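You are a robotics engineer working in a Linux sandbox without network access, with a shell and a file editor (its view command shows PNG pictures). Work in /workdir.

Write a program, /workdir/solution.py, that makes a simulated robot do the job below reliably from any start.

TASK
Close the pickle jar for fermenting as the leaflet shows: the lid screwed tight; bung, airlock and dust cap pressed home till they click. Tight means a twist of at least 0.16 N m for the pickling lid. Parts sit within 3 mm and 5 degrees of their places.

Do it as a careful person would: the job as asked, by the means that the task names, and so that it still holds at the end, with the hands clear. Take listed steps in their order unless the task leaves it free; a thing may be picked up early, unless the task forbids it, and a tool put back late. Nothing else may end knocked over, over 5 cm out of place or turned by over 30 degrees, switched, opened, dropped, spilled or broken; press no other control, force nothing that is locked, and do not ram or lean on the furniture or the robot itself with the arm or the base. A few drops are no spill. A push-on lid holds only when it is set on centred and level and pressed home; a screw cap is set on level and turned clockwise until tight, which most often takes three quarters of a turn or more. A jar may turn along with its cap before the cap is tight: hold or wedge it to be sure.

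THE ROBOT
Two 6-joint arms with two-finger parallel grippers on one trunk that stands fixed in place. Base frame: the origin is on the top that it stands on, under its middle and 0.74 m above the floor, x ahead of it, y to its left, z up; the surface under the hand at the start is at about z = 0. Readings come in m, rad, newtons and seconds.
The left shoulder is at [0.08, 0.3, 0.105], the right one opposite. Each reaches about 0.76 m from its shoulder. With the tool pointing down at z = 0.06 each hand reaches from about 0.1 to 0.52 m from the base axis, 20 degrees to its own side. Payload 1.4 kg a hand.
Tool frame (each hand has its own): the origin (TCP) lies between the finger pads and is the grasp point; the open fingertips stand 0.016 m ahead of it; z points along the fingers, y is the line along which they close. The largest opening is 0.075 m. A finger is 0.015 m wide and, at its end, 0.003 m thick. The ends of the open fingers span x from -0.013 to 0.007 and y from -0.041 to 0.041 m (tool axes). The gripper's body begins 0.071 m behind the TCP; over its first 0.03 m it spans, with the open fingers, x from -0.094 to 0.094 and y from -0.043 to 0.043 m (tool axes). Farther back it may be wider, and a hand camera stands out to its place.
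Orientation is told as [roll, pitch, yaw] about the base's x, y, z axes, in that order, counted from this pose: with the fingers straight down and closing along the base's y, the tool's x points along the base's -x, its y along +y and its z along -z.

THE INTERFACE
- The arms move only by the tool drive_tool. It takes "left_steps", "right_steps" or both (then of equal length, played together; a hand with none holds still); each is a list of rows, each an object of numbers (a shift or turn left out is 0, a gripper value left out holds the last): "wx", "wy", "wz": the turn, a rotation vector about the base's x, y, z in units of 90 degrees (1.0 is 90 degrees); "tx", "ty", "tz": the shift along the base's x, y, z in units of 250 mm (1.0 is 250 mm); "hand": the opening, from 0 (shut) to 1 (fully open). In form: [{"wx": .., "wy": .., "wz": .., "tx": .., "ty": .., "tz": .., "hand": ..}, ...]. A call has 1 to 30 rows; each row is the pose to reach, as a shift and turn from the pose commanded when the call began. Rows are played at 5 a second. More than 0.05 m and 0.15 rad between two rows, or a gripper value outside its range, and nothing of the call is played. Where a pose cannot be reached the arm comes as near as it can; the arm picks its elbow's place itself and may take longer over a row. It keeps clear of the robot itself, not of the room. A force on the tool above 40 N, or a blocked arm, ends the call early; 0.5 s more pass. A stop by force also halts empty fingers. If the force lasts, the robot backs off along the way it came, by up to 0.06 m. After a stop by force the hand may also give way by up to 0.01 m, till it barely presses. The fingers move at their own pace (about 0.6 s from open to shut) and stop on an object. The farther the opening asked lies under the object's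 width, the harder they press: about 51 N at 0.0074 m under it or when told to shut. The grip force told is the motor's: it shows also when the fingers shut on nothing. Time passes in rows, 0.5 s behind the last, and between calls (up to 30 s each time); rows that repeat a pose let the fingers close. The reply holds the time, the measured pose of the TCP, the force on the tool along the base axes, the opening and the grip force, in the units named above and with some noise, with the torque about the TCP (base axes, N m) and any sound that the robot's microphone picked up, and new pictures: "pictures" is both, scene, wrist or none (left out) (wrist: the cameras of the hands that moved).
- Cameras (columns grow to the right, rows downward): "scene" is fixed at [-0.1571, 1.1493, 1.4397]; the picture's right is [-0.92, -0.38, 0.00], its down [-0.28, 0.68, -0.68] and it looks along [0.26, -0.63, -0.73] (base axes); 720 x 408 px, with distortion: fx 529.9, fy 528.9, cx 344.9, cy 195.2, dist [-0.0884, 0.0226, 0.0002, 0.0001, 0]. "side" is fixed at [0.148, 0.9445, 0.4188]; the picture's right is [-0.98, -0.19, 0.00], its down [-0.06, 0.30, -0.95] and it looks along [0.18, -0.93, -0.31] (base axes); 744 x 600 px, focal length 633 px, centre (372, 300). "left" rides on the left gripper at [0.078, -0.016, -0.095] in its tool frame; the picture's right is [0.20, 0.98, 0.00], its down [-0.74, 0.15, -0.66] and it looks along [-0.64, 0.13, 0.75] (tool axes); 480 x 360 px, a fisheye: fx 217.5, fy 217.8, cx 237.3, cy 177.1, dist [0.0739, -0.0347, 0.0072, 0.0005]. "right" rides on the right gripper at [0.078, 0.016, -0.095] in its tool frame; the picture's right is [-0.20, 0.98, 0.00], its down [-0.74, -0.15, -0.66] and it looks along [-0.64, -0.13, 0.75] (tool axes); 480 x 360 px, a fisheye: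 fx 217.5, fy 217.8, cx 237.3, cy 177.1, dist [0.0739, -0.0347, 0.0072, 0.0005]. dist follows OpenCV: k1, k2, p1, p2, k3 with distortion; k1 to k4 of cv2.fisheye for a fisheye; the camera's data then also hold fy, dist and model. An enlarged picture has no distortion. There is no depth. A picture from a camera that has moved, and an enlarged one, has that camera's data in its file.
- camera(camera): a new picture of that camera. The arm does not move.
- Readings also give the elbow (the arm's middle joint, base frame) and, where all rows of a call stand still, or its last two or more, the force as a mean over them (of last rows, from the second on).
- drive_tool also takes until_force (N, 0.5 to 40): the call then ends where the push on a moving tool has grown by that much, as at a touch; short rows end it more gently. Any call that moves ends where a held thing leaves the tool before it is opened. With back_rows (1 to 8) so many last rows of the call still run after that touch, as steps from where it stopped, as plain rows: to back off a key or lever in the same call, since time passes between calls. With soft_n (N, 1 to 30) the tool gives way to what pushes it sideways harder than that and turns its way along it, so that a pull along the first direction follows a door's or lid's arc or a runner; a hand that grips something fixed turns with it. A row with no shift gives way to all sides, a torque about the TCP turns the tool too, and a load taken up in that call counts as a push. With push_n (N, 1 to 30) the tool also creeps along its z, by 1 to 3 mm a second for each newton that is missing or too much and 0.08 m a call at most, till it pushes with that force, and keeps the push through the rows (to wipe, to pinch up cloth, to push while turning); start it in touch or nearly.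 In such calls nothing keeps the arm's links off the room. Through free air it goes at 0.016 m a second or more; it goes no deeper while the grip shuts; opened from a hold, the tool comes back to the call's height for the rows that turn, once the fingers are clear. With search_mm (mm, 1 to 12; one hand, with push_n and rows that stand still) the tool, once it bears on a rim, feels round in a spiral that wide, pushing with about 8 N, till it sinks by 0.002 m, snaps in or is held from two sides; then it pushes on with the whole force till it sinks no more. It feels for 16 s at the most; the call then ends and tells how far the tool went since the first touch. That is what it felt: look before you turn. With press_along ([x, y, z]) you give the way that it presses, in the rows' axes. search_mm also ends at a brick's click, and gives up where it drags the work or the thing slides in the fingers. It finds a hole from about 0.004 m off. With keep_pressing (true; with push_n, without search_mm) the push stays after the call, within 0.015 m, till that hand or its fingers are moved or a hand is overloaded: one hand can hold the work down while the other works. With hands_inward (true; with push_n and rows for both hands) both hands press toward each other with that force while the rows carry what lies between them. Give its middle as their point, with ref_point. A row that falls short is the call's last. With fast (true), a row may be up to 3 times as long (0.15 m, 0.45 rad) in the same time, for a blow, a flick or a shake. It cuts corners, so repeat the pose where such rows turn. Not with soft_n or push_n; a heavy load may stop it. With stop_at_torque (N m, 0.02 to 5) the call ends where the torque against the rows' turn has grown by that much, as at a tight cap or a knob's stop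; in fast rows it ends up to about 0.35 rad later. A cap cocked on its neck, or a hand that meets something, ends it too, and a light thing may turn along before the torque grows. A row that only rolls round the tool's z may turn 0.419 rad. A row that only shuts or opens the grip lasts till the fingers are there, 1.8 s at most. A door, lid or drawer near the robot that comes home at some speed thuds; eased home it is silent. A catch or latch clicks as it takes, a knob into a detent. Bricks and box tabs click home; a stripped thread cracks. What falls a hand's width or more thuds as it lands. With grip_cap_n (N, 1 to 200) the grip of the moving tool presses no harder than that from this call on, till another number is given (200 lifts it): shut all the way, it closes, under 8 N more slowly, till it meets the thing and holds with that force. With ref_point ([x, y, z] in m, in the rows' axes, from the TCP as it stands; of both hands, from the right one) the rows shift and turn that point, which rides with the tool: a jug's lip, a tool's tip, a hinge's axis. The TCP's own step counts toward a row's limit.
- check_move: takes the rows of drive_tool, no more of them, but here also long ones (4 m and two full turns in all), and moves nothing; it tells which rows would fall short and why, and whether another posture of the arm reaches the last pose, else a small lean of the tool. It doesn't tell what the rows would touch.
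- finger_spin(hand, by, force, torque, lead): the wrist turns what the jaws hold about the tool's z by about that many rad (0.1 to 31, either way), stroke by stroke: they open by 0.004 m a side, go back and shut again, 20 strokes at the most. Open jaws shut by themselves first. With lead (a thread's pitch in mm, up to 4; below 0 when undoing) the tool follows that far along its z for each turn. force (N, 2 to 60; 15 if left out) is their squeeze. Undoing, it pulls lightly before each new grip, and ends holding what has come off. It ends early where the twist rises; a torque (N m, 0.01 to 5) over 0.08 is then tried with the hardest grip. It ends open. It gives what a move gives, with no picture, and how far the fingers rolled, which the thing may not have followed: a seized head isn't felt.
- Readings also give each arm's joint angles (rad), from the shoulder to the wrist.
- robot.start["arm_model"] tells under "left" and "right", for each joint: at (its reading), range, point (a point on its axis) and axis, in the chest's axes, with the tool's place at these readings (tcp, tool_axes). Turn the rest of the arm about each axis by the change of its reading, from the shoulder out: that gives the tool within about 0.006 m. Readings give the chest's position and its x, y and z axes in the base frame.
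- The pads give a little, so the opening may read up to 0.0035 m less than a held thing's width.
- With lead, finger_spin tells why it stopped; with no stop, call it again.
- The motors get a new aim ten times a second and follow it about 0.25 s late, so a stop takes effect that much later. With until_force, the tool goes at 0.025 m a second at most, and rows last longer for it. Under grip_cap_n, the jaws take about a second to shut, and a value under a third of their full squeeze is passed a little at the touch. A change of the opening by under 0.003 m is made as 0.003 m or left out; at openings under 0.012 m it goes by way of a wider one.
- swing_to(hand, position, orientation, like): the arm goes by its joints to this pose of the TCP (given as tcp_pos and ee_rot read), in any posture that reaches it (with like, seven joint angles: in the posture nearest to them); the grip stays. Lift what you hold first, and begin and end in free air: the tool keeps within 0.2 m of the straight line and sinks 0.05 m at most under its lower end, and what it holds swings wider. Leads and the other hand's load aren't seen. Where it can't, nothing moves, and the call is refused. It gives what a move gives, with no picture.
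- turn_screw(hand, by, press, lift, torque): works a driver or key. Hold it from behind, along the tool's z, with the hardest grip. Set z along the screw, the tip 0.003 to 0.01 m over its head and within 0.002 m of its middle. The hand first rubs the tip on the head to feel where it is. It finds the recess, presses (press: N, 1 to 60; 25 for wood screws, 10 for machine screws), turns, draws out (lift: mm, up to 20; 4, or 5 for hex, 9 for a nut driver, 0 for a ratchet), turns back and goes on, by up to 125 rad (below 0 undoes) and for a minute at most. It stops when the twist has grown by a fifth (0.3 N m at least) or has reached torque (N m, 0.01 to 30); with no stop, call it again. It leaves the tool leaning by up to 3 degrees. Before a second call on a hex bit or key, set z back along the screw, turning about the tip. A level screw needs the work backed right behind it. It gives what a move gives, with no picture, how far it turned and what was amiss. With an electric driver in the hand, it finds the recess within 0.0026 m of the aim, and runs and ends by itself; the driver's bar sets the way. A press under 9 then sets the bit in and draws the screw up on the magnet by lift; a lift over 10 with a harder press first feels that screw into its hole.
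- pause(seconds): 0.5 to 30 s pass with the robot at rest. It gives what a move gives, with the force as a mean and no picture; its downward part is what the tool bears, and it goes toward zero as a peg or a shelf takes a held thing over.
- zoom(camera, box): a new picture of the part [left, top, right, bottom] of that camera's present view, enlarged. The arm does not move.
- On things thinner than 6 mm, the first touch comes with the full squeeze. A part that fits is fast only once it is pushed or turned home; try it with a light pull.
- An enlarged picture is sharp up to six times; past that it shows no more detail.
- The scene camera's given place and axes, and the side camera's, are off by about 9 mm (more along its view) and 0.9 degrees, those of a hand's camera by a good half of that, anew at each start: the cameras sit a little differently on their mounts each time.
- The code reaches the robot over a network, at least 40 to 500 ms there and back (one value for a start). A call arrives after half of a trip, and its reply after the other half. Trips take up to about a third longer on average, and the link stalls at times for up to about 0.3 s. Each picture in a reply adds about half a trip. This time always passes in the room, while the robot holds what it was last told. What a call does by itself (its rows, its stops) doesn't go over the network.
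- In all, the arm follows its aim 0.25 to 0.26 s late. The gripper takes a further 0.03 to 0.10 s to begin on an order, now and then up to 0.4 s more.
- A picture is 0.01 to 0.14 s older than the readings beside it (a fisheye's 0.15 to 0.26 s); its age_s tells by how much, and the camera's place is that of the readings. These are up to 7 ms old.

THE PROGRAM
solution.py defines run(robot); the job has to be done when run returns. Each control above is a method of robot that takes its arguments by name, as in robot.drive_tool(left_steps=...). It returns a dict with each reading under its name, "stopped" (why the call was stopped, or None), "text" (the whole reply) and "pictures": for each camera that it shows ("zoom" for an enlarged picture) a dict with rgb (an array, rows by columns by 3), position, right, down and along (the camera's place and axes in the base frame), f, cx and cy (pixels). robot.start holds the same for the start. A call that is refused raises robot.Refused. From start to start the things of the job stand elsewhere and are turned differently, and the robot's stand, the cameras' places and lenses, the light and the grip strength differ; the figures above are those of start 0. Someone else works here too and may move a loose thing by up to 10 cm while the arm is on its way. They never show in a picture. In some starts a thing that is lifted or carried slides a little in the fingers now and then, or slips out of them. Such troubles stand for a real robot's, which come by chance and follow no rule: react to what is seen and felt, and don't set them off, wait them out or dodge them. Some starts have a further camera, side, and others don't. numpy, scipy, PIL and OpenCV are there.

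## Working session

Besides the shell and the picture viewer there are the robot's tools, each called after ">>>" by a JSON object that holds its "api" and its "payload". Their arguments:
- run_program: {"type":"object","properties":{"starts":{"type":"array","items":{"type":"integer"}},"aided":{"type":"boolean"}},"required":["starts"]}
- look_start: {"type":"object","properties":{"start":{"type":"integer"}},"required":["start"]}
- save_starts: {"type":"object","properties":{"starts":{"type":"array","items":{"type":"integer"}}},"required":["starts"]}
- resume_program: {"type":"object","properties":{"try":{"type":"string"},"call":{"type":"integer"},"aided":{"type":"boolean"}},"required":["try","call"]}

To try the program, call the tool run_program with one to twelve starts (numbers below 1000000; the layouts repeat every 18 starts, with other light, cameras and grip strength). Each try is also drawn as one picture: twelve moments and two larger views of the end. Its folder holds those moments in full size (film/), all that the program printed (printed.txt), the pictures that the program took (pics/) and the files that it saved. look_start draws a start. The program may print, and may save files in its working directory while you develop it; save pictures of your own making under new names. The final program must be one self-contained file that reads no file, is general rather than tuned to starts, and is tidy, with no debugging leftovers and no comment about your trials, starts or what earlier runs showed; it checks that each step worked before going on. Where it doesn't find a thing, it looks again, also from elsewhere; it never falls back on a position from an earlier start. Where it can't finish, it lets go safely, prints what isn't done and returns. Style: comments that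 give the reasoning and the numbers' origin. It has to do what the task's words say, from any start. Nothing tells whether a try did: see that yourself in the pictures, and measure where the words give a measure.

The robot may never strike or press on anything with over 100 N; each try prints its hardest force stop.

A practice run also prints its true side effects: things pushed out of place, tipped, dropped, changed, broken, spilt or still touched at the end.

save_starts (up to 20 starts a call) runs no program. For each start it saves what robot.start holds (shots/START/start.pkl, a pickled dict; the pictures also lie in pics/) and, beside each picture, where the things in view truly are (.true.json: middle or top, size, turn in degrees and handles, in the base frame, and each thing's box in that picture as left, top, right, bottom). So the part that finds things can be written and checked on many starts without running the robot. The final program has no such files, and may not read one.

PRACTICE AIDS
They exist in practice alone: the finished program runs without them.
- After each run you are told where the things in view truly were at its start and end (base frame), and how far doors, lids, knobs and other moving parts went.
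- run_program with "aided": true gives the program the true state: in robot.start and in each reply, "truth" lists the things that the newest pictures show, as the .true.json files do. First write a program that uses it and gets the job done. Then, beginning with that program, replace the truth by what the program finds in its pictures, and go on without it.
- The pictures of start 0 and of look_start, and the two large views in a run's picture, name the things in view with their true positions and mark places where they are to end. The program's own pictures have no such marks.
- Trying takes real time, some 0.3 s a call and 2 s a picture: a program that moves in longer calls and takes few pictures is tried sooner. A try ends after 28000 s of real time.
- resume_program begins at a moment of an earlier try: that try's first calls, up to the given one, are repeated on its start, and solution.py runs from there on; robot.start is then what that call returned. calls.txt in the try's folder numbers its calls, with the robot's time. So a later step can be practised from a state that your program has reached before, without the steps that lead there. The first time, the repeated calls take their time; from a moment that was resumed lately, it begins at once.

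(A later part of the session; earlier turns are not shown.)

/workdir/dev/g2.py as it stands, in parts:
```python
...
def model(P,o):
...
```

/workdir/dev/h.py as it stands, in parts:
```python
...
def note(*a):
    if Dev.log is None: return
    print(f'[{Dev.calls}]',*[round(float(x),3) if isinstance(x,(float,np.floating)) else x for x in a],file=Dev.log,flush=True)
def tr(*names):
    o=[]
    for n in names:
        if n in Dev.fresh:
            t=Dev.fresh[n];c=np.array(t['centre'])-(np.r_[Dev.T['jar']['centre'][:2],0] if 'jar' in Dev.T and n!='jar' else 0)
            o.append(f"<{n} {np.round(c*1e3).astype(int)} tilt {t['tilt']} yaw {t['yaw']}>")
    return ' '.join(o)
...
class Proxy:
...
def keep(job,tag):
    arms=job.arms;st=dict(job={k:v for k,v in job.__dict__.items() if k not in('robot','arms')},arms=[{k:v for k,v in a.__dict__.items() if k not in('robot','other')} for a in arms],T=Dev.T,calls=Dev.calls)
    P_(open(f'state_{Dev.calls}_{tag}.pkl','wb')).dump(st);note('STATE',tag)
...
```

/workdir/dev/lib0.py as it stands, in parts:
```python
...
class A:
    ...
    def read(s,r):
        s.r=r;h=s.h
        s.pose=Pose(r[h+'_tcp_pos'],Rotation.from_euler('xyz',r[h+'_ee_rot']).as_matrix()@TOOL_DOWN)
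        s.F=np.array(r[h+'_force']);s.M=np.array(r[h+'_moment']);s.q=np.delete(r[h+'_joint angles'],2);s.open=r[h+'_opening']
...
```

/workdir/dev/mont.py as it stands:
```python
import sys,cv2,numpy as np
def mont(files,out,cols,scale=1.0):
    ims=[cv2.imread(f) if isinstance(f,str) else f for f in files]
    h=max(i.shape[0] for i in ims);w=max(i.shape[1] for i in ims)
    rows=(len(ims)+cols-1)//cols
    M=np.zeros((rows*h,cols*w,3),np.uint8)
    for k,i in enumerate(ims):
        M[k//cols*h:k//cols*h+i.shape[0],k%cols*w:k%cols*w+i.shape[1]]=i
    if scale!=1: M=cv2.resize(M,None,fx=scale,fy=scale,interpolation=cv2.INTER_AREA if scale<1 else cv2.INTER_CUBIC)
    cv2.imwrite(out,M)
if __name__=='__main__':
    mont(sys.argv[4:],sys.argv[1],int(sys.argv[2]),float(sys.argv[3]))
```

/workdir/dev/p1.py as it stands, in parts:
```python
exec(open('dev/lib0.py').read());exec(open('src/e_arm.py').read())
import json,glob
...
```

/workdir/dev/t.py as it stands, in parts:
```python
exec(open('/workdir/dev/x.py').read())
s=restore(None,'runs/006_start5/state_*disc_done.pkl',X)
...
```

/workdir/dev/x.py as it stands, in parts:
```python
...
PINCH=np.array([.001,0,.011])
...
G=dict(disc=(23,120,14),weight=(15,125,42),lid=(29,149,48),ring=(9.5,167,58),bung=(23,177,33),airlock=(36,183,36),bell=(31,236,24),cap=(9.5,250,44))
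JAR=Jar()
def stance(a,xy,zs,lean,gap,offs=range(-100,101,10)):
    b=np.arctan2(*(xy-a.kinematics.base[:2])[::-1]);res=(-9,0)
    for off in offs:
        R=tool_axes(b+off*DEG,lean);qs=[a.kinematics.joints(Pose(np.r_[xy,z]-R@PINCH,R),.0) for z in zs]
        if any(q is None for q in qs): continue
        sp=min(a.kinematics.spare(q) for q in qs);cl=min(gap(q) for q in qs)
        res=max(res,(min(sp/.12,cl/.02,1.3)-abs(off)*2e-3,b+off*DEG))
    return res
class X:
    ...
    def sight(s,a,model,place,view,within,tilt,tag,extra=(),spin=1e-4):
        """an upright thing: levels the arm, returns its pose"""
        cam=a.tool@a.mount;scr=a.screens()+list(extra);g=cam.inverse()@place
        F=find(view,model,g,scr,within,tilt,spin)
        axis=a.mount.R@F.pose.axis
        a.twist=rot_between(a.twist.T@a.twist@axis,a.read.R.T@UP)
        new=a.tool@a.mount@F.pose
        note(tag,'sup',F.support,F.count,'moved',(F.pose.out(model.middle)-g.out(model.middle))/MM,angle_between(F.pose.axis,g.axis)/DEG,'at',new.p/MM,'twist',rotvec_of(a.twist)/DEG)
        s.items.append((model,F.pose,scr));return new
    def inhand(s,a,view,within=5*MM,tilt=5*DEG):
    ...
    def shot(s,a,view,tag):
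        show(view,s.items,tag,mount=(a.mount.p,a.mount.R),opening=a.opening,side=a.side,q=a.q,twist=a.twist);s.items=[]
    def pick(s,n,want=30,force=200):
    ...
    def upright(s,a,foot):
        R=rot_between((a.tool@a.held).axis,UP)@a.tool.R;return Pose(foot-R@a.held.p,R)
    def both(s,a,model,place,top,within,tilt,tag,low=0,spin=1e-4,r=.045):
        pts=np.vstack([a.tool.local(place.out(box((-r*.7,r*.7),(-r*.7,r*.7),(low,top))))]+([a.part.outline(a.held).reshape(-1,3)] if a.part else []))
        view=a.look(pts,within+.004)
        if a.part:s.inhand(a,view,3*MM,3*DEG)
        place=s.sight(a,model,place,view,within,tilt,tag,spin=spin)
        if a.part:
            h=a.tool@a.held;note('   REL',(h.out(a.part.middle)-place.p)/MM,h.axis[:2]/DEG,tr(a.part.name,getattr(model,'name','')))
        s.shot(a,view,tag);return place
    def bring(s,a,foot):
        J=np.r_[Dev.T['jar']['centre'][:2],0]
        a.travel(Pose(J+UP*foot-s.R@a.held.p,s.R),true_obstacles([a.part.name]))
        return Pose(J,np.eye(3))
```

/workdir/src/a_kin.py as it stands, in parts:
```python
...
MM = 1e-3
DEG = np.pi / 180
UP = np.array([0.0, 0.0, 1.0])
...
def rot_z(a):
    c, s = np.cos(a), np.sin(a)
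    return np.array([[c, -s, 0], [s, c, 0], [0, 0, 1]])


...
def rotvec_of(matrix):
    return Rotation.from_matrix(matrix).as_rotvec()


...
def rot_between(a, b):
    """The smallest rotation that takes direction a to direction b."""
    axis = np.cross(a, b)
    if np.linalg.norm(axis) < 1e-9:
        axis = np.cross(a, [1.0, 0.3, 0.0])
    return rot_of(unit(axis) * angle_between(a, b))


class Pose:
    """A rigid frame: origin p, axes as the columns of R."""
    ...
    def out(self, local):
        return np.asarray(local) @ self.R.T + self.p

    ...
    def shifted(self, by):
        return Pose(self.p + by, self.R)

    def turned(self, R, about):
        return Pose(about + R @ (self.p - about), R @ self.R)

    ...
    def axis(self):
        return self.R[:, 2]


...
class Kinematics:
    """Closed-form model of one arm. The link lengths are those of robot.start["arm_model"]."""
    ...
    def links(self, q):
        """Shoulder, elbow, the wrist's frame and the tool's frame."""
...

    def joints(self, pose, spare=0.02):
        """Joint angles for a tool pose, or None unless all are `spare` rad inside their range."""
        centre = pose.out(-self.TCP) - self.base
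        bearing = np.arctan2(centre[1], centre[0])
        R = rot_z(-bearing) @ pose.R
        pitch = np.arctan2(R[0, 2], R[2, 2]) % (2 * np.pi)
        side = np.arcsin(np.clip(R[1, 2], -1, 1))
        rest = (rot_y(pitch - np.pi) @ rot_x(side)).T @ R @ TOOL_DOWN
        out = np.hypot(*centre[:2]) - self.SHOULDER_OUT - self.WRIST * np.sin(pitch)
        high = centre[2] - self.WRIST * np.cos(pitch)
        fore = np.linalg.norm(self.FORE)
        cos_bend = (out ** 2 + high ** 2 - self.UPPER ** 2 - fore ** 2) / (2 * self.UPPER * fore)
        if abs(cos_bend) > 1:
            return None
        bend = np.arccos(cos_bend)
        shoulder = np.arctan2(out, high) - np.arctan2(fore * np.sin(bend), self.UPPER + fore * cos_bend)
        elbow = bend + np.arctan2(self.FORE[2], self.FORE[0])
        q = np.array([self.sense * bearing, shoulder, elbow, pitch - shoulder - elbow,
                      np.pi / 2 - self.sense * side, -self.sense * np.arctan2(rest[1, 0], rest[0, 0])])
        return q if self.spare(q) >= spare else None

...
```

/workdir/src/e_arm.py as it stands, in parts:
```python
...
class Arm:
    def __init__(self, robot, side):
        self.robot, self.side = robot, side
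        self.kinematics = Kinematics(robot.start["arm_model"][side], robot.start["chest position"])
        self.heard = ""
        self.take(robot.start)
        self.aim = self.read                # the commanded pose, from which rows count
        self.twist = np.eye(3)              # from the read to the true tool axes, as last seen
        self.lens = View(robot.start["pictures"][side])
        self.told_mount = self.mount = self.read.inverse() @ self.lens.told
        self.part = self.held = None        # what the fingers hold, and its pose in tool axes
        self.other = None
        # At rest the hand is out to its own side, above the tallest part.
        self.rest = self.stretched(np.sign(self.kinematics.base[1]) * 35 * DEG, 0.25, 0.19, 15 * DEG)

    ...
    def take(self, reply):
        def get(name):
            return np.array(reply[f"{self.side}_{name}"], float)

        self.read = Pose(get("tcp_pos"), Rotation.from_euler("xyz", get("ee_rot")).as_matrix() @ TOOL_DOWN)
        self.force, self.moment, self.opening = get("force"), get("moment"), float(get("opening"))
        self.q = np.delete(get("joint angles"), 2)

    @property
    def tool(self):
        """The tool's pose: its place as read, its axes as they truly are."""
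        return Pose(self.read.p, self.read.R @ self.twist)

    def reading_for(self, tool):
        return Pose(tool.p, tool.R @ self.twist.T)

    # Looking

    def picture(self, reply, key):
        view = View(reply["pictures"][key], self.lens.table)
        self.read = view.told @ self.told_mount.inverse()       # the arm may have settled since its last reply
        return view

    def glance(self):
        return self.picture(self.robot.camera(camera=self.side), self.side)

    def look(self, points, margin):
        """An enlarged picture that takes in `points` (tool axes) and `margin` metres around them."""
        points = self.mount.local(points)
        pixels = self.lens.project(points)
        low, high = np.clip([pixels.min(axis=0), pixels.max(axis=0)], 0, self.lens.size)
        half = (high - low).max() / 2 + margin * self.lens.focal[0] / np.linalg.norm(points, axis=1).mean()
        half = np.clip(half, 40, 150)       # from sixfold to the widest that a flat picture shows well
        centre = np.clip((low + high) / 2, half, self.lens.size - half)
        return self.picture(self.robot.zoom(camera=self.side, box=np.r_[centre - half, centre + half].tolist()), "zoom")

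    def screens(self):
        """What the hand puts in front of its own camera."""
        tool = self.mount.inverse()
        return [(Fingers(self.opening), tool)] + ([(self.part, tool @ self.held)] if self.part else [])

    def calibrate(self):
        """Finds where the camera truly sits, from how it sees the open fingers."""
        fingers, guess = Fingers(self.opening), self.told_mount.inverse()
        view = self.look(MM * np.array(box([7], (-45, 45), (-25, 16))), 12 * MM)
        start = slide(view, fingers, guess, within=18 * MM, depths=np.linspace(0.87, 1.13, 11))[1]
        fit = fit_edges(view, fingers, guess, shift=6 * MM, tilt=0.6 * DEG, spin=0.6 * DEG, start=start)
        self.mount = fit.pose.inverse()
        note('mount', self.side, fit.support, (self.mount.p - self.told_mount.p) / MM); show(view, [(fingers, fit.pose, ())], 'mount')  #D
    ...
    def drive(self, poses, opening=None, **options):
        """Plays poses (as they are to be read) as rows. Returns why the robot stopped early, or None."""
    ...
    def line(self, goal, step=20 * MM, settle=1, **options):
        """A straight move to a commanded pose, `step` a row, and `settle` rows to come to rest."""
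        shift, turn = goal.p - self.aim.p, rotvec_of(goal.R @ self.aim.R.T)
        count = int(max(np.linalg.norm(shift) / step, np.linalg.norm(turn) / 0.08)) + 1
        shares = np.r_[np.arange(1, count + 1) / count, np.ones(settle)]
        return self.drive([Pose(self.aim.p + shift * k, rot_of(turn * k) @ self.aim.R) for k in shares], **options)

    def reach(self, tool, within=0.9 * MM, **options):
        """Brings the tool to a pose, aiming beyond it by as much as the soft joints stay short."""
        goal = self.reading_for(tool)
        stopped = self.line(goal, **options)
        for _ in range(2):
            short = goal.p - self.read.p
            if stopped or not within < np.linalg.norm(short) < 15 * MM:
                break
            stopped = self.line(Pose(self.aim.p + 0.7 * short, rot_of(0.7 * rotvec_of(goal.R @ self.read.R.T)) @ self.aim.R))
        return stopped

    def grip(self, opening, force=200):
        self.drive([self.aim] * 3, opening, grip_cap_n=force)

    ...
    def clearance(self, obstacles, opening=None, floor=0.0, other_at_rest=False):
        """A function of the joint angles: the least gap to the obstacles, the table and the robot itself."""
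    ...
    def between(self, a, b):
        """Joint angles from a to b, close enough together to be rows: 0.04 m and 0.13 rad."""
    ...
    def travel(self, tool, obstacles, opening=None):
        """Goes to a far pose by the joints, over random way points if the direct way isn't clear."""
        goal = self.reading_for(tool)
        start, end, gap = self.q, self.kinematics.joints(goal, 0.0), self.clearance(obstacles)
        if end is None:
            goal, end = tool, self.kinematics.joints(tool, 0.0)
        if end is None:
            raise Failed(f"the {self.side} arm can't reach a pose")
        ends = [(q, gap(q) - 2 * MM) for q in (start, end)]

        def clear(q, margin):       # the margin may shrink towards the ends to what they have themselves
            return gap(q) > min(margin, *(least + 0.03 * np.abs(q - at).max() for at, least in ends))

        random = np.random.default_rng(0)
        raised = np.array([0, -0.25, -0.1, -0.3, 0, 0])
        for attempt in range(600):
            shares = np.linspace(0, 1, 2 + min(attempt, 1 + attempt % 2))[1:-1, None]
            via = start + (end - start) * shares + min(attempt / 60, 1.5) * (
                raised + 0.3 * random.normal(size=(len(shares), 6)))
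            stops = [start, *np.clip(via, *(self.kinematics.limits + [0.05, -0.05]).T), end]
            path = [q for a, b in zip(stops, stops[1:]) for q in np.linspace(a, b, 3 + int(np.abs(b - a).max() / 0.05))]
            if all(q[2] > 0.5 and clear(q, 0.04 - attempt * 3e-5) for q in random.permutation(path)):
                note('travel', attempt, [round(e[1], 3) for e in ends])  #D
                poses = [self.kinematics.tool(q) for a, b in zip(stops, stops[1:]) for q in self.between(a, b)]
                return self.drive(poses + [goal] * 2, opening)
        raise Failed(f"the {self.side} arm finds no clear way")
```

```bash
cd /workdir; for s in 0 4 5; do echo == $s; grep -E "plan|mount" runs/007_start$s/log.txt; grep -B1 -A10 "STATE lid_over" runs/007_start$s/log.txt | cut -c1-330; grep -E "HEAD|\] no " runs/007_start$s/log.txt | cut -c1-150; done; tail -22 runs/007_start0/texts.txt | cut -c1-300;  python3 dev/mont.py dev/m1.png 4 .75 $(ls runs/007_start0/o/*.jpg | sed -n '5p;8p;10p;11p;12p;15p;19p;21p')
```

```text
== 0
[1] mount left 0.965 [-6.056  7.962  5.93 ]
[2] mount right 0.983 [-3.272 -6.495  2.285]
[4] plan lid [1.3  1.   0.61 1.3  0.67]
[25]    REL [  1.401   0.341 188.487] [-0.117  0.296] <lid [  1   0 189] tilt 0 yaw 159.0> <jar [350 -70  86] tilt 0 yaw -90.0>
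[25] STATE lid_over
[26]    t=40 r 14r [0.,0.,-25.] [0.,0.,0.] {'until_force': 5} -> [344.4,-68.8,198.8] F [-1.2,-0.7,-2.] M [0.09,-0.04,0.] o 46.5 50.7 stopped in row 9 (right hand): the force on the tool changed by as much as was asked; the commanded pose now lies on the row's line, as far along as the tool got {'stopped in row 9 (right hand)': "
[27] held lid sup 0.713 239 moved [-0.033 -0.064 -0.187] [-0.137  0.788  0.097] axis [0.364 0.121] <lid [  0   0 176] tilt 0 yaw 159.0>
[27] jar sup 0.959 32 moved [-0.35   0.037  0.599] 0.081 at [348.276 -65.6     4.755] twist [ 1.942  2.653 -1.375]
[27]    REL [  0.287  -0.023 176.367] [0.284 0.107] <lid [  0   0 176] tilt 0 yaw 159.0> <jar [350 -70  86] tilt 0 yaw -90.0>
[28]    t=42 r 2r [0.,0.,0.] [0.,0.,0.]  -> [344.7,-68.9,198.7] F [-2.3,-1.9,-1.3] M [0.26,-0.26,0.02] o 46.5 51.0  
[29]    t=43 r 3r [0.,0.,0.] [0.,0.,0.] {'grip_cap_n': 200} -> [345.1,-68.6,198.5] F [-1.1,-1.,-1.2] M [0.,-0.02,0.] o 74.5 0.0  
[30] lid sup 0.691 255 moved [0.226 0.537 0.603] 0.18 at [348.852 -66.029 159.773] twist [ 2.011  2.388 -1.429]
[30] <lid [  0   0 176] tilt 0 yaw 159.0> <jar [350 -70  86] tilt 0 yaw -90.0>
[30] STATE lid_set
[31]    t=45 r 2r [1.2,0.7,0.1] [-0.2,0.2,-0.1]  -> [346.5,-67.,199.5] F [-1.1,-0.9,-0.7] M [-0.02,-0.02,0.01] o 74.5 0.1  
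[34] HEAD 0 [348.933 -66.2   160.044] [ 1.989  2.407 -1.392] [ 0.66  -0.042  1.665  0.864  1.527  0.016]
[38] HEAD 20 [348.603 -66.89  159.461] [ 1.459  2.376 -0.995] [ 0.583 -0.002  1.62   0.927  1.274 -0.333]
[42] HEAD 40 [347.524 -67.078 158.232] [ 0.944  1.943 -0.647] [ 0.532  0.098  1.487  1.103  1.084 -0.716]
[46] HEAD 60 [347.266 -68.283 157.319] [ 0.682  1.419 -0.485] [ 0.501  0.236  1.309  1.356  0.958 -1.136]
[50] HEAD 40 [348.381 -67.213 158.123] [ 0.948  1.986 -0.68 ] [ 0.536  0.082  1.511  1.086  1.101 -0.716]
[54] HEAD 20 [348.523 -66.547 159.269] [ 1.451  2.382 -1.043] [ 0.595 -0.005  1.62   0.93   1.307 -0.337]
[58] HEAD 0 [349.203 -66.814 159.905] [ 2.032  2.409 -1.475] [ 0.668 -0.044  1.665  0.862  1.545  0.016]
[62] HEAD -20 [349.269 -66.075 160.1  ] [ 2.582  2.142 -1.885] [ 0.742 -0.028  1.648  0.895  1.794  0.363]
[66] HEAD -40 [349.607 -66.761 159.515] [ 2.922  1.662 -2.127] [0.805 0.052 1.548 1.04  2.007 0.737]
[69] HEAD -60 [349.619 -66.723 158.54 ] [ 3.133  1.098 -2.273] [0.843 0.183 1.375 1.276 2.15  1.143]
[71] HEAD -40 [349.874 -67.084 159.55 ] [ 2.971  1.652 -2.062] [0.796 0.065 1.531 1.052 1.986 0.738]
[75] HEAD 0 [349.096 -66.863 159.812] [ 2.058  2.369 -1.36 ] [ 0.646 -0.031  1.648  0.881  1.508  0.017]
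== 4
[1] mount left 0.989 [1.034 1.308 8.017]
[2] mount right 0.972 [-3.124 -4.835  5.447]
[4] plan lid [ 1.3   0.    0.61 -0.38 -0.76]
[24]    REL [ -0.284   0.777 188.736] [-0.099  0.037] <lid [ -1   1 189] tilt 0 yaw 86.0> <jar [400 -20  86] tilt 0 yaw -90.0>
[24] STATE lid_over
[25]    t=38 l 14r [0.,0.,-25.] [0.,0.,0.] {'until_force': 5} -> [396.6,-23.1,201.] F [-1.2,-0.5,-1.9] M [-0.03,-0.07,-0.01] o 46.1 53.3 stopped in row 8 (left hand): the force on the tool changed by as much as was asked; the commanded pose now lies on the row's line, as far along as the tool got {'stopped in row 8 (left hand)':
[26] held lid sup 0.716 236 moved [-0.05  -0.033 -0.072] [ 0.067  0.444 -0.047] axis [ 0.27  -0.179] <lid [  0   0 176] tilt 0 yaw 86.0>
[26] jar sup 0.96 50 moved [ 0.872 -0.32   0.826] 0.091 at [400.594 -27.081   8.926] twist [ 0.96   4.023 -0.681]
[26]    REL [  0.346   0.045 176.492] [ 0.333 -0.114] <lid [  0   0 176] tilt 0 yaw 86.0> <jar [400 -20  86] tilt 0 yaw -90.0>
[27]    t=41 l 2r [0.,0.,0.] [0.,0.,0.]  -> [396.6,-23.1,201.] F [-0.7,1.2,-2.3] M [-0.04,-0.07,-0.02] o 46.1 53.1  
[28]    t=42 l 3r [0.,0.,0.] [0.,0.,0.] {'grip_cap_n': 200} -> [396.8,-23.3,201.9] F [-0.3,1.2,-0.4] M [-0.01,-0.04,-0.02] o 74.1 0.1  
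[29] lid sup 0.707 227 moved [-0.057 -0.411 -0.268] 0.062 at [401.019 -26.929 164.236] twist [ 0.828  3.642 -0.584]
[29] <lid [  0   0 176] tilt 0 yaw 86.0> <jar [400 -20  86] tilt 0 yaw -90.0>
[29] STATE lid_set
[30]    t=45 l 2r [-0.1,-0.1,0.7] [-0.1,-0.,-0.]  -> [396.8,-24.3,203.6] F [0.3,0.7,0.9] M [0.,0.02,-0.02] o 74.1 0.1  
[33] HEAD 0 [400.835 -26.809 164.592] [ 0.82   3.735 -0.585] [ 0.773  0.314  1.264  0.878  1.593 -0.002]
[37] HEAD 20 [400.662 -25.853 164.391] [0.049 3.277 0.036] [0.838 0.363 1.185 0.955 1.85  0.326]
[40] HEAD 40 [398.901 -26.49  163.266] [-0.606  2.583  0.495] [0.883 0.492 0.967 1.182 2.051 0.698]
[40] no 60
[44] HEAD 40 [399.777 -25.844 163.725] [-0.715  2.753  0.508] [0.88  0.478 0.998 1.162 2.028 0.698]
[46] HEAD 20 [400.982 -25.767 164.046] [-0.015  3.394 -0.054] [0.826 0.363 1.18  0.965 1.815 0.342]
[48] HEAD 0 [401.897 -26.147 164.505] [ 0.776  3.789 -0.63 ] [0.766 0.318 1.255 0.883 1.578 0.007]
[52] HEAD -20 [401.823 -27.093 163.486] [ 1.729  3.565 -1.329] [ 0.703  0.36   1.187  0.949  1.33  -0.335]
[54] HEAD -40 [402.452 -27.261 162.323] [ 2.55   3.131 -1.958] [ 0.656  0.442  1.061  1.096  1.122 -0.681]
[57] HEAD -60 [401.434 -28.289 160.56 ] [ 3.076  1.99  -2.315] [ 0.625  0.66   0.686  1.454  0.974 -1.103]
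[59] HEAD -40 [400.743 -29.078 162.722] [ 2.596  3.022 -1.768] [ 0.672  0.45   1.047  1.112  1.161 -0.698]
[63] HEAD 0 [400.079 -28.598 165.321] [ 2.194  2.75  -1.568] [ 0.792  0.342  1.222  0.904  1.635 -0.007]
== 5
[1] mount left 0.96 [0.545 2.269 3.354]
[2] mount right 0.972 [0.22  1.975 4.806]
[4] plan lid [ 1.3   0.    0.61  0.27 -0.83]
[24]    REL [  0.329   0.461 188.425] [ 0.094 -0.082] <lid [  0   1 189] tilt 0 yaw -140.0> <jar [350 -20  86] tilt 0 yaw -90.0>
[24] STATE lid_over
[25]    t=29 l 14r [0.,0.,-25.] [0.,0.,0.] {'until_force': 5} -> [350.7,-14.3,193.] F [-1.1,-1.,-2.1] M [0.09,0.02,0.] o 46.5 51.9 stopped in row 9 (left hand): the force on the tool changed by as much as was asked; the commanded pose now lies on the row's line, as far along as the tool got {'stopped in row 9 (left hand)': "the 
[26] held lid sup 0.76 235 moved [ 0.076 -0.004 -0.163] [-0.059  0.695  0.039] axis [ 0.257 -0.341] <lid [  0   0 176] tilt 0 yaw -140.0>
[26] jar sup 0.919 48 moved [ 0.    -0.767  1.274] 0.103 at [354.935 -18.621  -1.322] twist [ 0.981  0.862 -0.692]
[26]    REL [  0.158   0.341 177.136] [ 0.34  -0.401] <lid [  0   0 176] tilt 0 yaw -140.0> <jar [350 -20  86] tilt 0 yaw -90.0>
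[27]    t=31 l 2r [0.,0.,0.] [0.,0.,0.]  -> [350.7,-14.3,193.] F [-1.,-0.5,-0.7] M [0.09,-0.01,0.03] o 46.5 52.3  
[28]    t=32 l 3r [0.,0.,0.] [0.,0.,0.] {'grip_cap_n': 200} -> [350.7,-14.4,193.] F [-1.,0.4,-1.] M [0.03,0.01,0.02] o 74.4 0.0  
[29] lid sup 0.749 251 moved [-0.057 -0.068 -0.277] 0.067 at [355.028 -18.591 154.864] twist [ 0.973  0.352 -0.697]
[29] <lid [  0   0 176] tilt 0 yaw -140.0> <jar [350 -20  86] tilt 0 yaw -90.0>
[29] STATE lid_set
[30]    t=34 l 2r [-0.2,0.2,0.] [-0.,-0.1,-0.]  -> [350.1,-13.8,192.4] F [1.5,0.,0.7] M [0.,-0.04,0.02] o 74.4 0.0  
[31] HEAD 0 [355.035 -18.465 155.029] [ 0.961  0.382 -0.685] [ 0.829  0.209  1.401  0.904  1.58  -0.017]
[35] HEAD 20 [353.393 -18.765 155.441] [ 1.15   0.638 -0.813] [0.895 0.248 1.351 0.965 1.826 0.326]
[37] HEAD 40 [353.037 -18.373 155.519] [ 1.215  0.902 -0.876] [0.949 0.337 1.211 1.134 2.026 0.696]
[41] HEAD 60 [352.992 -17.331 156.497] [ 1.133  1.343 -0.797] [0.981 0.525 0.916 1.454 2.164 1.105]
[44] HEAD 40 [354.281 -17.013 155.924] [ 1.184  0.911 -0.866] [0.949 0.328 1.218 1.129 2.035 0.695]
[46] HEAD 20 [354.979 -17.59  155.52 ] [ 1.156  0.617 -0.837] [0.895 0.234 1.365 0.953 1.831 0.325]
[48] HEAD 0 [355.244 -18.331 154.947] [ 0.992  0.376 -0.717] [ 0.833  0.199  1.415  0.892  1.592 -0.016]
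[51] HEAD -20 [355.404 -19.257 154.204] [ 0.756  0.194 -0.541] [ 0.766  0.234  1.365  0.953  1.344 -0.358]
[54] HEAD -40 [355.094 -19.897 153.919] [ 0.496  0.148 -0.354] [ 0.712  0.344  1.204  1.134  1.133 -0.724]
[58] HEAD -60 [353.538 -20.783 153.867] [ 0.382  0.14  -0.272] [ 0.682  0.511  0.939  1.431  0.998 -1.127]
[60] HEAD -40 [353.618 -21.317 154.329] [ 0.546  0.154 -0.391] [ 0.716  0.344  1.206  1.136  1.131 -0.719]
[64] HEAD 0 [353.894 -19.684 154.648] [ 0.98   0.344 -0.704] [ 0.833  0.216  1.391  0.909  1.574 -0.009]
29 t: 43.1
left_tcp_pos: [0.2631, 0.4432, 0.1898]
left_ee_rot: [0.004, -0.26, 0.614]
left_force: [-0.1, -0.1, 0.0]
left_mean force: [0.29, 0.33, 0.63]
left_moment: [0.03, 0.02, -0.04]
left_opening: 0.075
left_grip_force: 0.0
left_joint angles: [-0.613, -0.129, 0.0, 1.672, 1.339, 1.574, 0.002]
left_elbow: [0.049, 0.292, 0.3669]
right_tcp_pos: [0.3451, -0.0686, 0.1985]
right_ee_rot: [0.052, -0.658, 0.641]
right_force: [-1.1, -1.0, -1.2]
right_mean force: [-1.19, -0.63, -0.82]
right_moment: [0.0, -0.02, 0.0]
right_opening: 0.0745
right_grip_force: 0.0
right_joint angles: [0.661, -0.049, 0.0, 1.674, 0.859, 1.531, 0.016]
right_elbow: [0.066, -0.296, 0.3689]
right joints allow a turn about the tool's z of: [2.094, -2.094]
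chest position: [-0.0002, 0.0, 0.105]
chest axes: [[1.0, 0.0, 0.0], [0.0, 1.0, 0.0], [0.0, 0.0, 1.0]]
```

View /workdir/dev/m1.png

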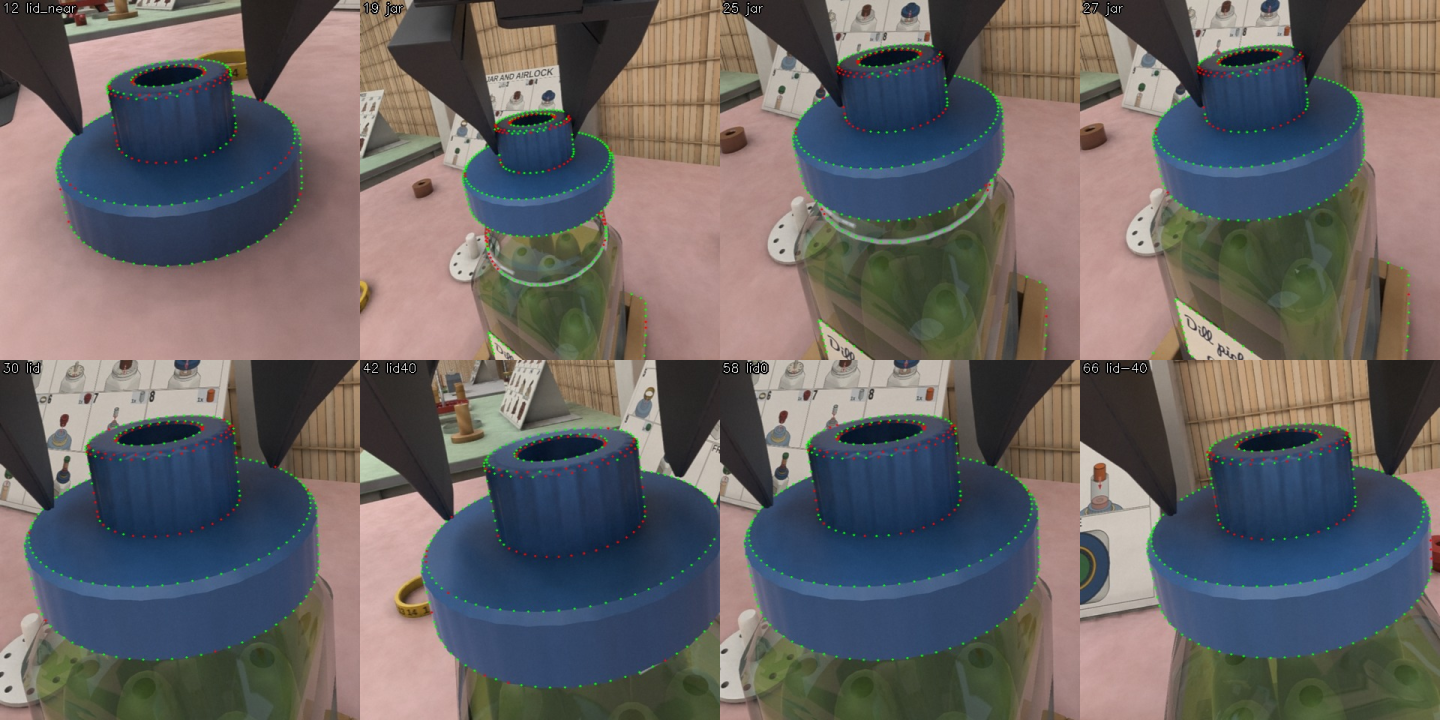

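```bash
cd /workdir; cat > dev/k2.py <<'EOF'
exec(open('/workdir/dev/h.py').read())
np.set_printoptions(precision=1)
M=pickle.load(open('shots/0/start.pkl','rb'))['arm_model']
def torque(k,q):
    sh,el,w,t=k.links(q);m=[((sh+el)/2,1.2,1),((el+w.p)/2,1.0,2),(w.p,.5,2),(t.out([-.044,0,-.13]),1.0,5)]
    def U(q):
        sh,el,w,t=k.links(q);return 9.8*(1.2*(sh+el)[2]/2+1.*(el+w.p)[2]/2+.5*w.p[2]+1.*t.out([-.04,0,-.13])[2])
    return np.array([(U(q-1e-4*e)-U(q))/1e-4 for e in np.eye(6)])
for s in (0,4,5,9):
  for side in HANDS:
    D=[]
    for f in sorted(glob.glob(f'runs/00[67]_start{s}/o/*.pkl')):
        d=pickle.load(open(f,'rb'))
        if d.get('side')!=side or 'held' in f or 'hover' in f or '006_start5' in f and int(f.split('/')[-1][:3])>59: continue
        n,p,R=d['poses'][-1];t=d['T'][n];k=Kinematics(M[side],[0,0,.105])
        D.append((d['q'],Pose(*d['mount'])@Pose(p,R),np.r_[t['centre'][:2],0 if n=='jar' else t['foot_top_z'][0]]))
    if len(D)<8: continue
    for sag in (0,1):
        tq=[torque(k,q) for q,_,_ in D]
        def res(x):
            r=[]
            for (q,P,c),tau in zip(D,tq):
                W=k.tool(q+x[:6]*DEG+sag*tau*x[[6,6,6,7,7,7]]*DEG)@P;r.append(np.r_[(W.out([0,0,.13 if c[2]==0 and P.p[2]>.1 else 0])-c-[0,0,.13 if c[2]==0 and P.p[2]>.1 else 0])/MM,W.axis[:2]/DEG*4])
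            return np.r_[np.ravel(r),x*.3]
        o=least_squares(res,np.zeros(8));print(s,side,len(D),o.x,np.sqrt((o.fun[:-8].reshape(-1,5)**2).mean(0))/[1,1,1,4,4])
EOF
python3 dev/k2.py
```

```text
0 right 19 [-0.1  1.8 -1.7  2.3  0.4 -3.8  0.   0. ] [1.5 2.1 1.1 0.3 0.4]
0 right 19 [-0.   1.6 -1.9  1.2  0.4 -3.7  0.   2.2] [1.7 1.9 1.  0.2 0.3]
4 left 40 [-0.7  1.9 -1.9  3.7  0.2  2.4  0.   0. ] [1.3 2.3 1.8 0.3 0.5]
4 left 40 [-0.7  3.1 -1.5  2.7  0.3  2.6 -0.1  2. ] [1.2 2.2 1.5 0.3 0.4]
5 left 19 [ 0.2 -0.1 -0.1  0.5 -0.6  1.3  0.   0. ] [1.1 1.2 1.1 0.5 0.4]
5 left 19 [ 0.2 -1.2 -0.8 -0.8 -0.6  1.3  0.1  2.4] [0.8 1.3 0.6 0.3 0.3]
5 right 11 [ 0.5 -0.1 -0.2  0.3 -0.5  0.5  0.   0. ] [0.8 0.9 0.7 0.1 0.1]
5 right 11 [ 0.5 -2.2 -1.7  0.3 -0.5  0.6  0.3  0.2] [0.8 0.8 0.5 0.1 0.1]
9 left 22 [-0.2  0.1 -0.3  1.6 -0.8  4.   0.   0. ] [1.2 1.1 0.7 0.4 0.1]
9 left 22 [-0.1 -0.8 -0.9  0.9 -0.2  5.1  0.1  1.2] [0.8 1.  0.6 0.2 0.1]
```

```bash
cd /workdir; python3 - <<'EOF'
s=open('src/a_kin.py').read()
s=s.replace('''    def joints(self, pose, spare=0.02):
        """Joint angles for a tool pose, or None unless all are `spare` rad inside their range."""''','''    def joints(self, pose):
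        """Joint angles for a tool pose, whatever their limits; out of reach, the elbow is straight."""''')
s=s.replace('''        if abs(cos_bend) > 1:
            return None
        bend = np.arccos(cos_bend)''','''        cos_bend = np.clip(cos_bend, -1, 1)
        bend = np.arccos(cos_bend)''')
s=s.replace('''        q = np.array([self.sense * bearing, shoulder, elbow, pitch - shoulder - elbow,
                      np.pi / 2 - self.sense * side, -self.sense * np.arctan2(rest[1, 0], rest[0, 0])])
        return q if self.spare(q) >= spare else None''','''        return np.array([self.sense * bearing, shoulder, elbow, pitch - shoulder - elbow,
                         np.pi / 2 - self.sense * side, -self.sense * np.arctan2(rest[1, 0], rest[0, 0])])''')
open('src/a_kin.py','w').write(s)
s=open('src/e_arm.py').read()
s=s.replace('''        self.twist = np.eye(3)              # from the read to the true tool axes, as last seen
''','''        self.offsets = np.zeros(6)          # true less read joint angles, as far as they are known
        self.doubt = np.diag((DEG * np.array([0.1, 1.0, 1.0, 2.5, 1.0, 3.0])) ** 2)     # their covariance
        self.levelled_at = self.q
''')
a=s.index("        self.q = np.delete(get(");b=s.index("    # Looking")
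s=s[:a]+'''
    @property
    def q(self):
        return self.kinematics.joints(self.read) + self.offsets

    @property
    def tool(self):
        """Where the tool truly is."""
        return self.kinematics.tool(self.q)

    def reading_for(self, tool):
        return self.kinematics.tool(self.kinematics.joints(tool) - self.offsets)

    def spare(self, q):
        return self.kinematics.spare(q - self.offsets)

    def level(self, standing, height):
        """A Kalman step on the offsets, from a thing seen (in tool axes) that is upright at a known height."""
        q = self.q

        def errors(change):
            pose = self.kinematics.tool(q + change) @ standing
            return np.r_[pose.axis[:2], pose.p[2] - height]

        # Sag and play change with the posture: by about half a degree from the table to the jar.
        self.doubt += np.diag([0, 0.1, 0.1, 1, 1, 1]) * DEG ** 2 * (0.01 + 0.3 * np.abs(q - self.levelled_at).max())
        slope = np.column_stack([(errors(1e-4 * e) - errors(0)) / 1e-4 for e in np.eye(6)])
        noise = np.diag([0.25 * DEG, 0.25 * DEG, 3 * MM]) ** 2
        gain = self.doubt @ slope.T @ np.linalg.inv(slope @ self.doubt @ slope.T + noise)
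        self.offsets, self.doubt = self.offsets - gain @ errors(0), self.doubt - gain @ slope @ self.doubt
        self.levelled_at = q

'''+s[b:]
a=s.index("        goal = self.reading_for(tool)\n        start, end");b=s.index("        ends = [")
s=s[:a]+'''        start, end, gap = self.q, self.kinematics.joints(tool), self.clearance(obstacles)
'''+s[b:]
s=s.replace('''                poses = [self.kinematics.tool(q) for a, b in zip(stops, stops[1:]) for q in self.between(a, b)]
                return self.drive(poses + [goal] * 2, opening)''','''                poses = [self.kinematics.tool(q - self.offsets)
                         for a, b in zip(stops, stops[1:]) for q in self.between(a, b)]
                return self.drive(poses + poses[-1:] * 2, opening)''')
s=s.replace("q[2] > 0.5 and clear","clear")
s=s.replace("stops = [start, *np.clip(via, *(self.kinematics.limits + [0.05, -0.05]).T), end]","stops = [start, *np.clip(via, *(self.kinematics.limits + [0.12, -0.12]).T), end]\n            if any(self.spare(q) < 0 for q in stops[1:-1]):\n                continue")
open('src/e_arm.py','w').write(s)
s=open('dev/x.py').read()
s=s.replace("@PINCH,R),.0) for","@PINCH,R)) for").replace("        if any(q is None for q in qs): continue\n        sp=min(a.kinematics.spare(q) for q in qs);cl","        sp=min(a.spare(q) for q in qs)\n        if sp<0: continue\n        cl")
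s=s.replace("""        axis=a.mount.R@F.pose.axis
        a.twist=rot_between(a.twist.T@a.twist@axis,a.read.R.T@UP)
""","""        z=(cam@F.pose).p[2];a.level(a.mount@F.pose,0 if z<.05 else z)
""").replace("'twist',rotvec_of(a.twist)/DEG","'axis',new.axis[:2]/DEG,'off',np.round(a.offsets/DEG,1)").replace("q=a.q,twist=a.twist","q=a.q-a.offsets,offsets=a.offsets")
s=s.replace("s.items.append((model,F.pose,scr));return new","s.items.append((model,F.pose,scr));return new.turned(rot_between(new.axis,UP),new.out(model.middle))")
open('dev/x.py','w').write(s)
EOF
cat > solution.py <<'EOF'
exec(open('/workdir/dev/x.py').read())
def run(robot):
    robot=Proxy(robot);s=X(robot);n='lid';L=PARTS[n];G['lid']=(31,149,48)
    a=s.pick(n,35)
    jar=s.bring(a,.195)
    jar=s.both(a,JAR,jar,.163,.025,6*DEG,'jar',.06,5*DEG)
    for z in (.175,.167):
        a.reach(s.upright(a,jar.p+UP*z),step=.005);jar=s.both(a,JAR,jar,.163,.005,2*DEG,'jar',.06,2*DEG)
    a.reach(s.upright(a,jar.p+UP*.1555),step=.003)
    place=a.tool@a.held;grasp=Pose(a.tool.p-place.p,a.tool.R)
    a.grip(.062);a.part=None
    for stroke in range(7):
        keep(s,f'stroke{stroke}')
        at=lambda h:a.reading_for(grasp.shifted(place.p).turned(rot_z(h*DEG),place.p))
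        h0=0 if stroke==0 else -40
        a.drive([at(h) for h in list(np.arange(h0,40,6))+[40,40]])
        place=s.both(a,L,place,.042,.005,2*DEG,'lid');note('STROKE',stroke,tr('lid','jar'))
        a.line(at(40));a.grip(0,25)
        for h in (40,0):
            st=a.drive([at(x) for x in np.arange(h-5,h-41,-5)],stop_at_torque=.35)
            a.glance();note('   TURN',tr('lid','jar'))
            if st: break
        a.grip(.062)
        if st: break
    a.line(a.aim.shifted(UP*.04));a.glance();note('END',tr('lid','jar'))
EOF
```

```text
(no output)
```

>>> {"api": "run_program", "payload": {"starts": [0,4,5], "aided": true}}

```text
start 0: the program ran to its end; ended at 132 s after 87 calls; force stops 0; side effects: none; picture: runs/008_start0/film.png
truly, at the start (base frame, m): pressing disc middle [0.39, 0.095, 0.02], turned -143.0 degrees; stoneware weight middle [0.457, 0.36, 0.014], turned -89.0 degrees; day ring middle [0.261, 0.198, 0.006], turned 167.0 degrees; airlock bell middle [0.259, -0.182, 0.017], turned -38.0 degrees; pickling lid middle [0.168, 0.085, 0.021], turned -165.0 degrees; rubber bung middle [0.533, -0.233, 0.013], turned -75.0 degrees; airlock middle [0.225, -0.331, 0.038], turned 50.0 degrees; dust cap middle [0.323, -0.414, 0.007], turned 67.0 degrees; airlock block middle [0.39, -0.29, 0.014], turned -90.0 degrees; pickle jar middle [0.35, -0.07, 0.086], turned -90.0 degrees; pickling leaflet middle [0.66, 0.245, 0.133], turned -92.0 degrees; canning jar middle [0.7, -0.49, 0.059], turned -76.0 degrees; canning jar middle [0.67, -0.6, 0.059], turned -101.0 degrees
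truly, at the end (base frame, m): pressing disc middle [0.39, 0.095, 0.02], turned -143.0 degrees; stoneware weight middle [0.457, 0.36, 0.014], turned -89.0 degrees; day ring middle [0.261, 0.198, 0.006], turned 167.0 degrees; airlock bell middle [0.259, -0.182, 0.017], turned -38.0 degrees; pickling lid middle [0.35, -0.07, 0.17], turned 68.0 degrees; rubber bung middle [0.533, -0.233, 0.013], turned -75.0 degrees; airlock middle [0.225, -0.331, 0.038], turned 50.0 degrees; dust cap middle [0.323, -0.414, 0.007], turned 67.0 degrees; pickle jar middle [0.35, -0.07, 0.086], turned -91.0 degrees; airlock block middle [0.39, -0.29, 0.014], turned -90.0 degrees

start 4: the program ran to its end; ended at 142 s after 85 calls; force stops 0; side effects: none; picture: runs/008_start4/film.png
truly, at the start (base frame, m): pressing disc middle [0.407, 0.252, 0.02], turned -14.0 degrees; stoneware weight middle [0.157, 0.041, 0.014], turned 141.0 degrees; day ring middle [0.337, 0.373, 0.006], turned -106.0 degrees; airlock bell middle [0.454, -0.14, 0.017], turned 133.0 degrees; pickling lid middle [0.49, 0.127, 0.021], turned 107.0 degrees; rubber bung middle [0.288, 0.083, 0.013], turned 41.0 degrees; airlock middle [0.323, -0.452, 0.038], turned -153.0 degrees; dust cap middle [0.338, -0.383, 0.007], turned -2.0 degrees; airlock block middle [0.44, -0.24, 0.014], turned -90.0 degrees; pickle jar middle [0.4, -0.02, 0.086], turned -90.0 degrees; pickling leaflet middle [0.694, 0.271, 0.133], turned -91.0 degrees; canning jar middle [0.75, -0.44, 0.059], turned -76.0 degrees; canning jar middle [0.72, -0.55, 0.059], turned -101.0 degrees
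truly, at the end (base frame, m): pressing disc middle [0.407, 0.252, 0.02], turned -14.0 degrees; stoneware weight middle [0.157, 0.041, 0.014], turned 141.0 degrees; day ring middle [0.337, 0.373, 0.006], turned -106.0 degrees; airlock bell middle [0.454, -0.14, 0.017], turned 133.0 degrees; pickling lid middle [0.4, -0.02, 0.17], turned -3.0 degrees; rubber bung middle [0.288, 0.083, 0.013], turned 41.0 degrees; airlock middle [0.323, -0.452, 0.038], turned -153.0 degrees; dust cap middle [0.338, -0.383, 0.007], turned -2.0 degrees; pickle jar middle [0.4, -0.02, 0.086], turned -92.0 degrees; airlock block middle [0.44, -0.24, 0.014], turned -90.0 degrees; pickling leaflet middle [0.694, 0.271, 0.133], turned -91.0 degrees

start 5: the program ran to its end; ended at 107 s after 82 calls; force stops 0; side effects: none; picture: runs/008_start5/film.png
truly, at the start (base frame, m): pressing disc middle [0.221, 0.081, 0.02], turned -86.0 degrees; stoneware weight middle [0.311, 0.211, 0.014], turned -37.0 degrees; day ring middle [0.542, -0.036, 0.006], turned 164.0 degrees; airlock bell middle [0.319, -0.175, 0.017], turned 91.0 degrees; pickling lid middle [0.327, 0.375, 0.021], turned -76.0 degrees; rubber bung middle [0.494, -0.36, 0.013], turned -32.0 degrees; airlock middle [0.272, -0.336, 0.038], turned 146.0 degrees; dust cap middle [0.348, -0.417, 0.007], turned -170.0 degrees; airlock block middle [0.39, -0.24, 0.014], turned -90.0 degrees; pickling leaflet middle [0.628, 0.302, 0.133], turned -89.0 degrees; pickle jar middle [0.35, -0.02, 0.086], turned -90.0 degrees; canning jar middle [0.7, -0.44, 0.059], turned -76.0 degrees; canning jar middle [0.67, -0.55, 0.059], turned -101.0 degrees
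truly, at the end (base frame, m): pressing disc middle [0.221, 0.081, 0.02], turned -86.0 degrees; stoneware weight middle [0.311, 0.211, 0.014], turned -37.0 degrees; day ring middle [0.542, -0.036, 0.006], turned 164.0 degrees; airlock bell middle [0.319, -0.175, 0.017], turned 91.0 degrees; pickling lid middle [0.35, -0.02, 0.17], turned 128.0 degrees; rubber bung middle [0.494, -0.36, 0.013], turned -32.0 degrees; airlock middle [0.272, -0.336, 0.038], turned 146.0 degrees; dust cap middle [0.348, -0.417, 0.007], turned -170.0 degrees; pickle jar middle [0.35, -0.02, 0.086], turned -92.0 degrees; airlock block middle [0.39, -0.24, 0.014], turned -90.0 degrees; canning jar middle [0.67, -0.55, 0.059], turned -101.0 degrees; pickling leaflet middle [0.628, 0.302, 0.133], turned -89.0 degrees
```

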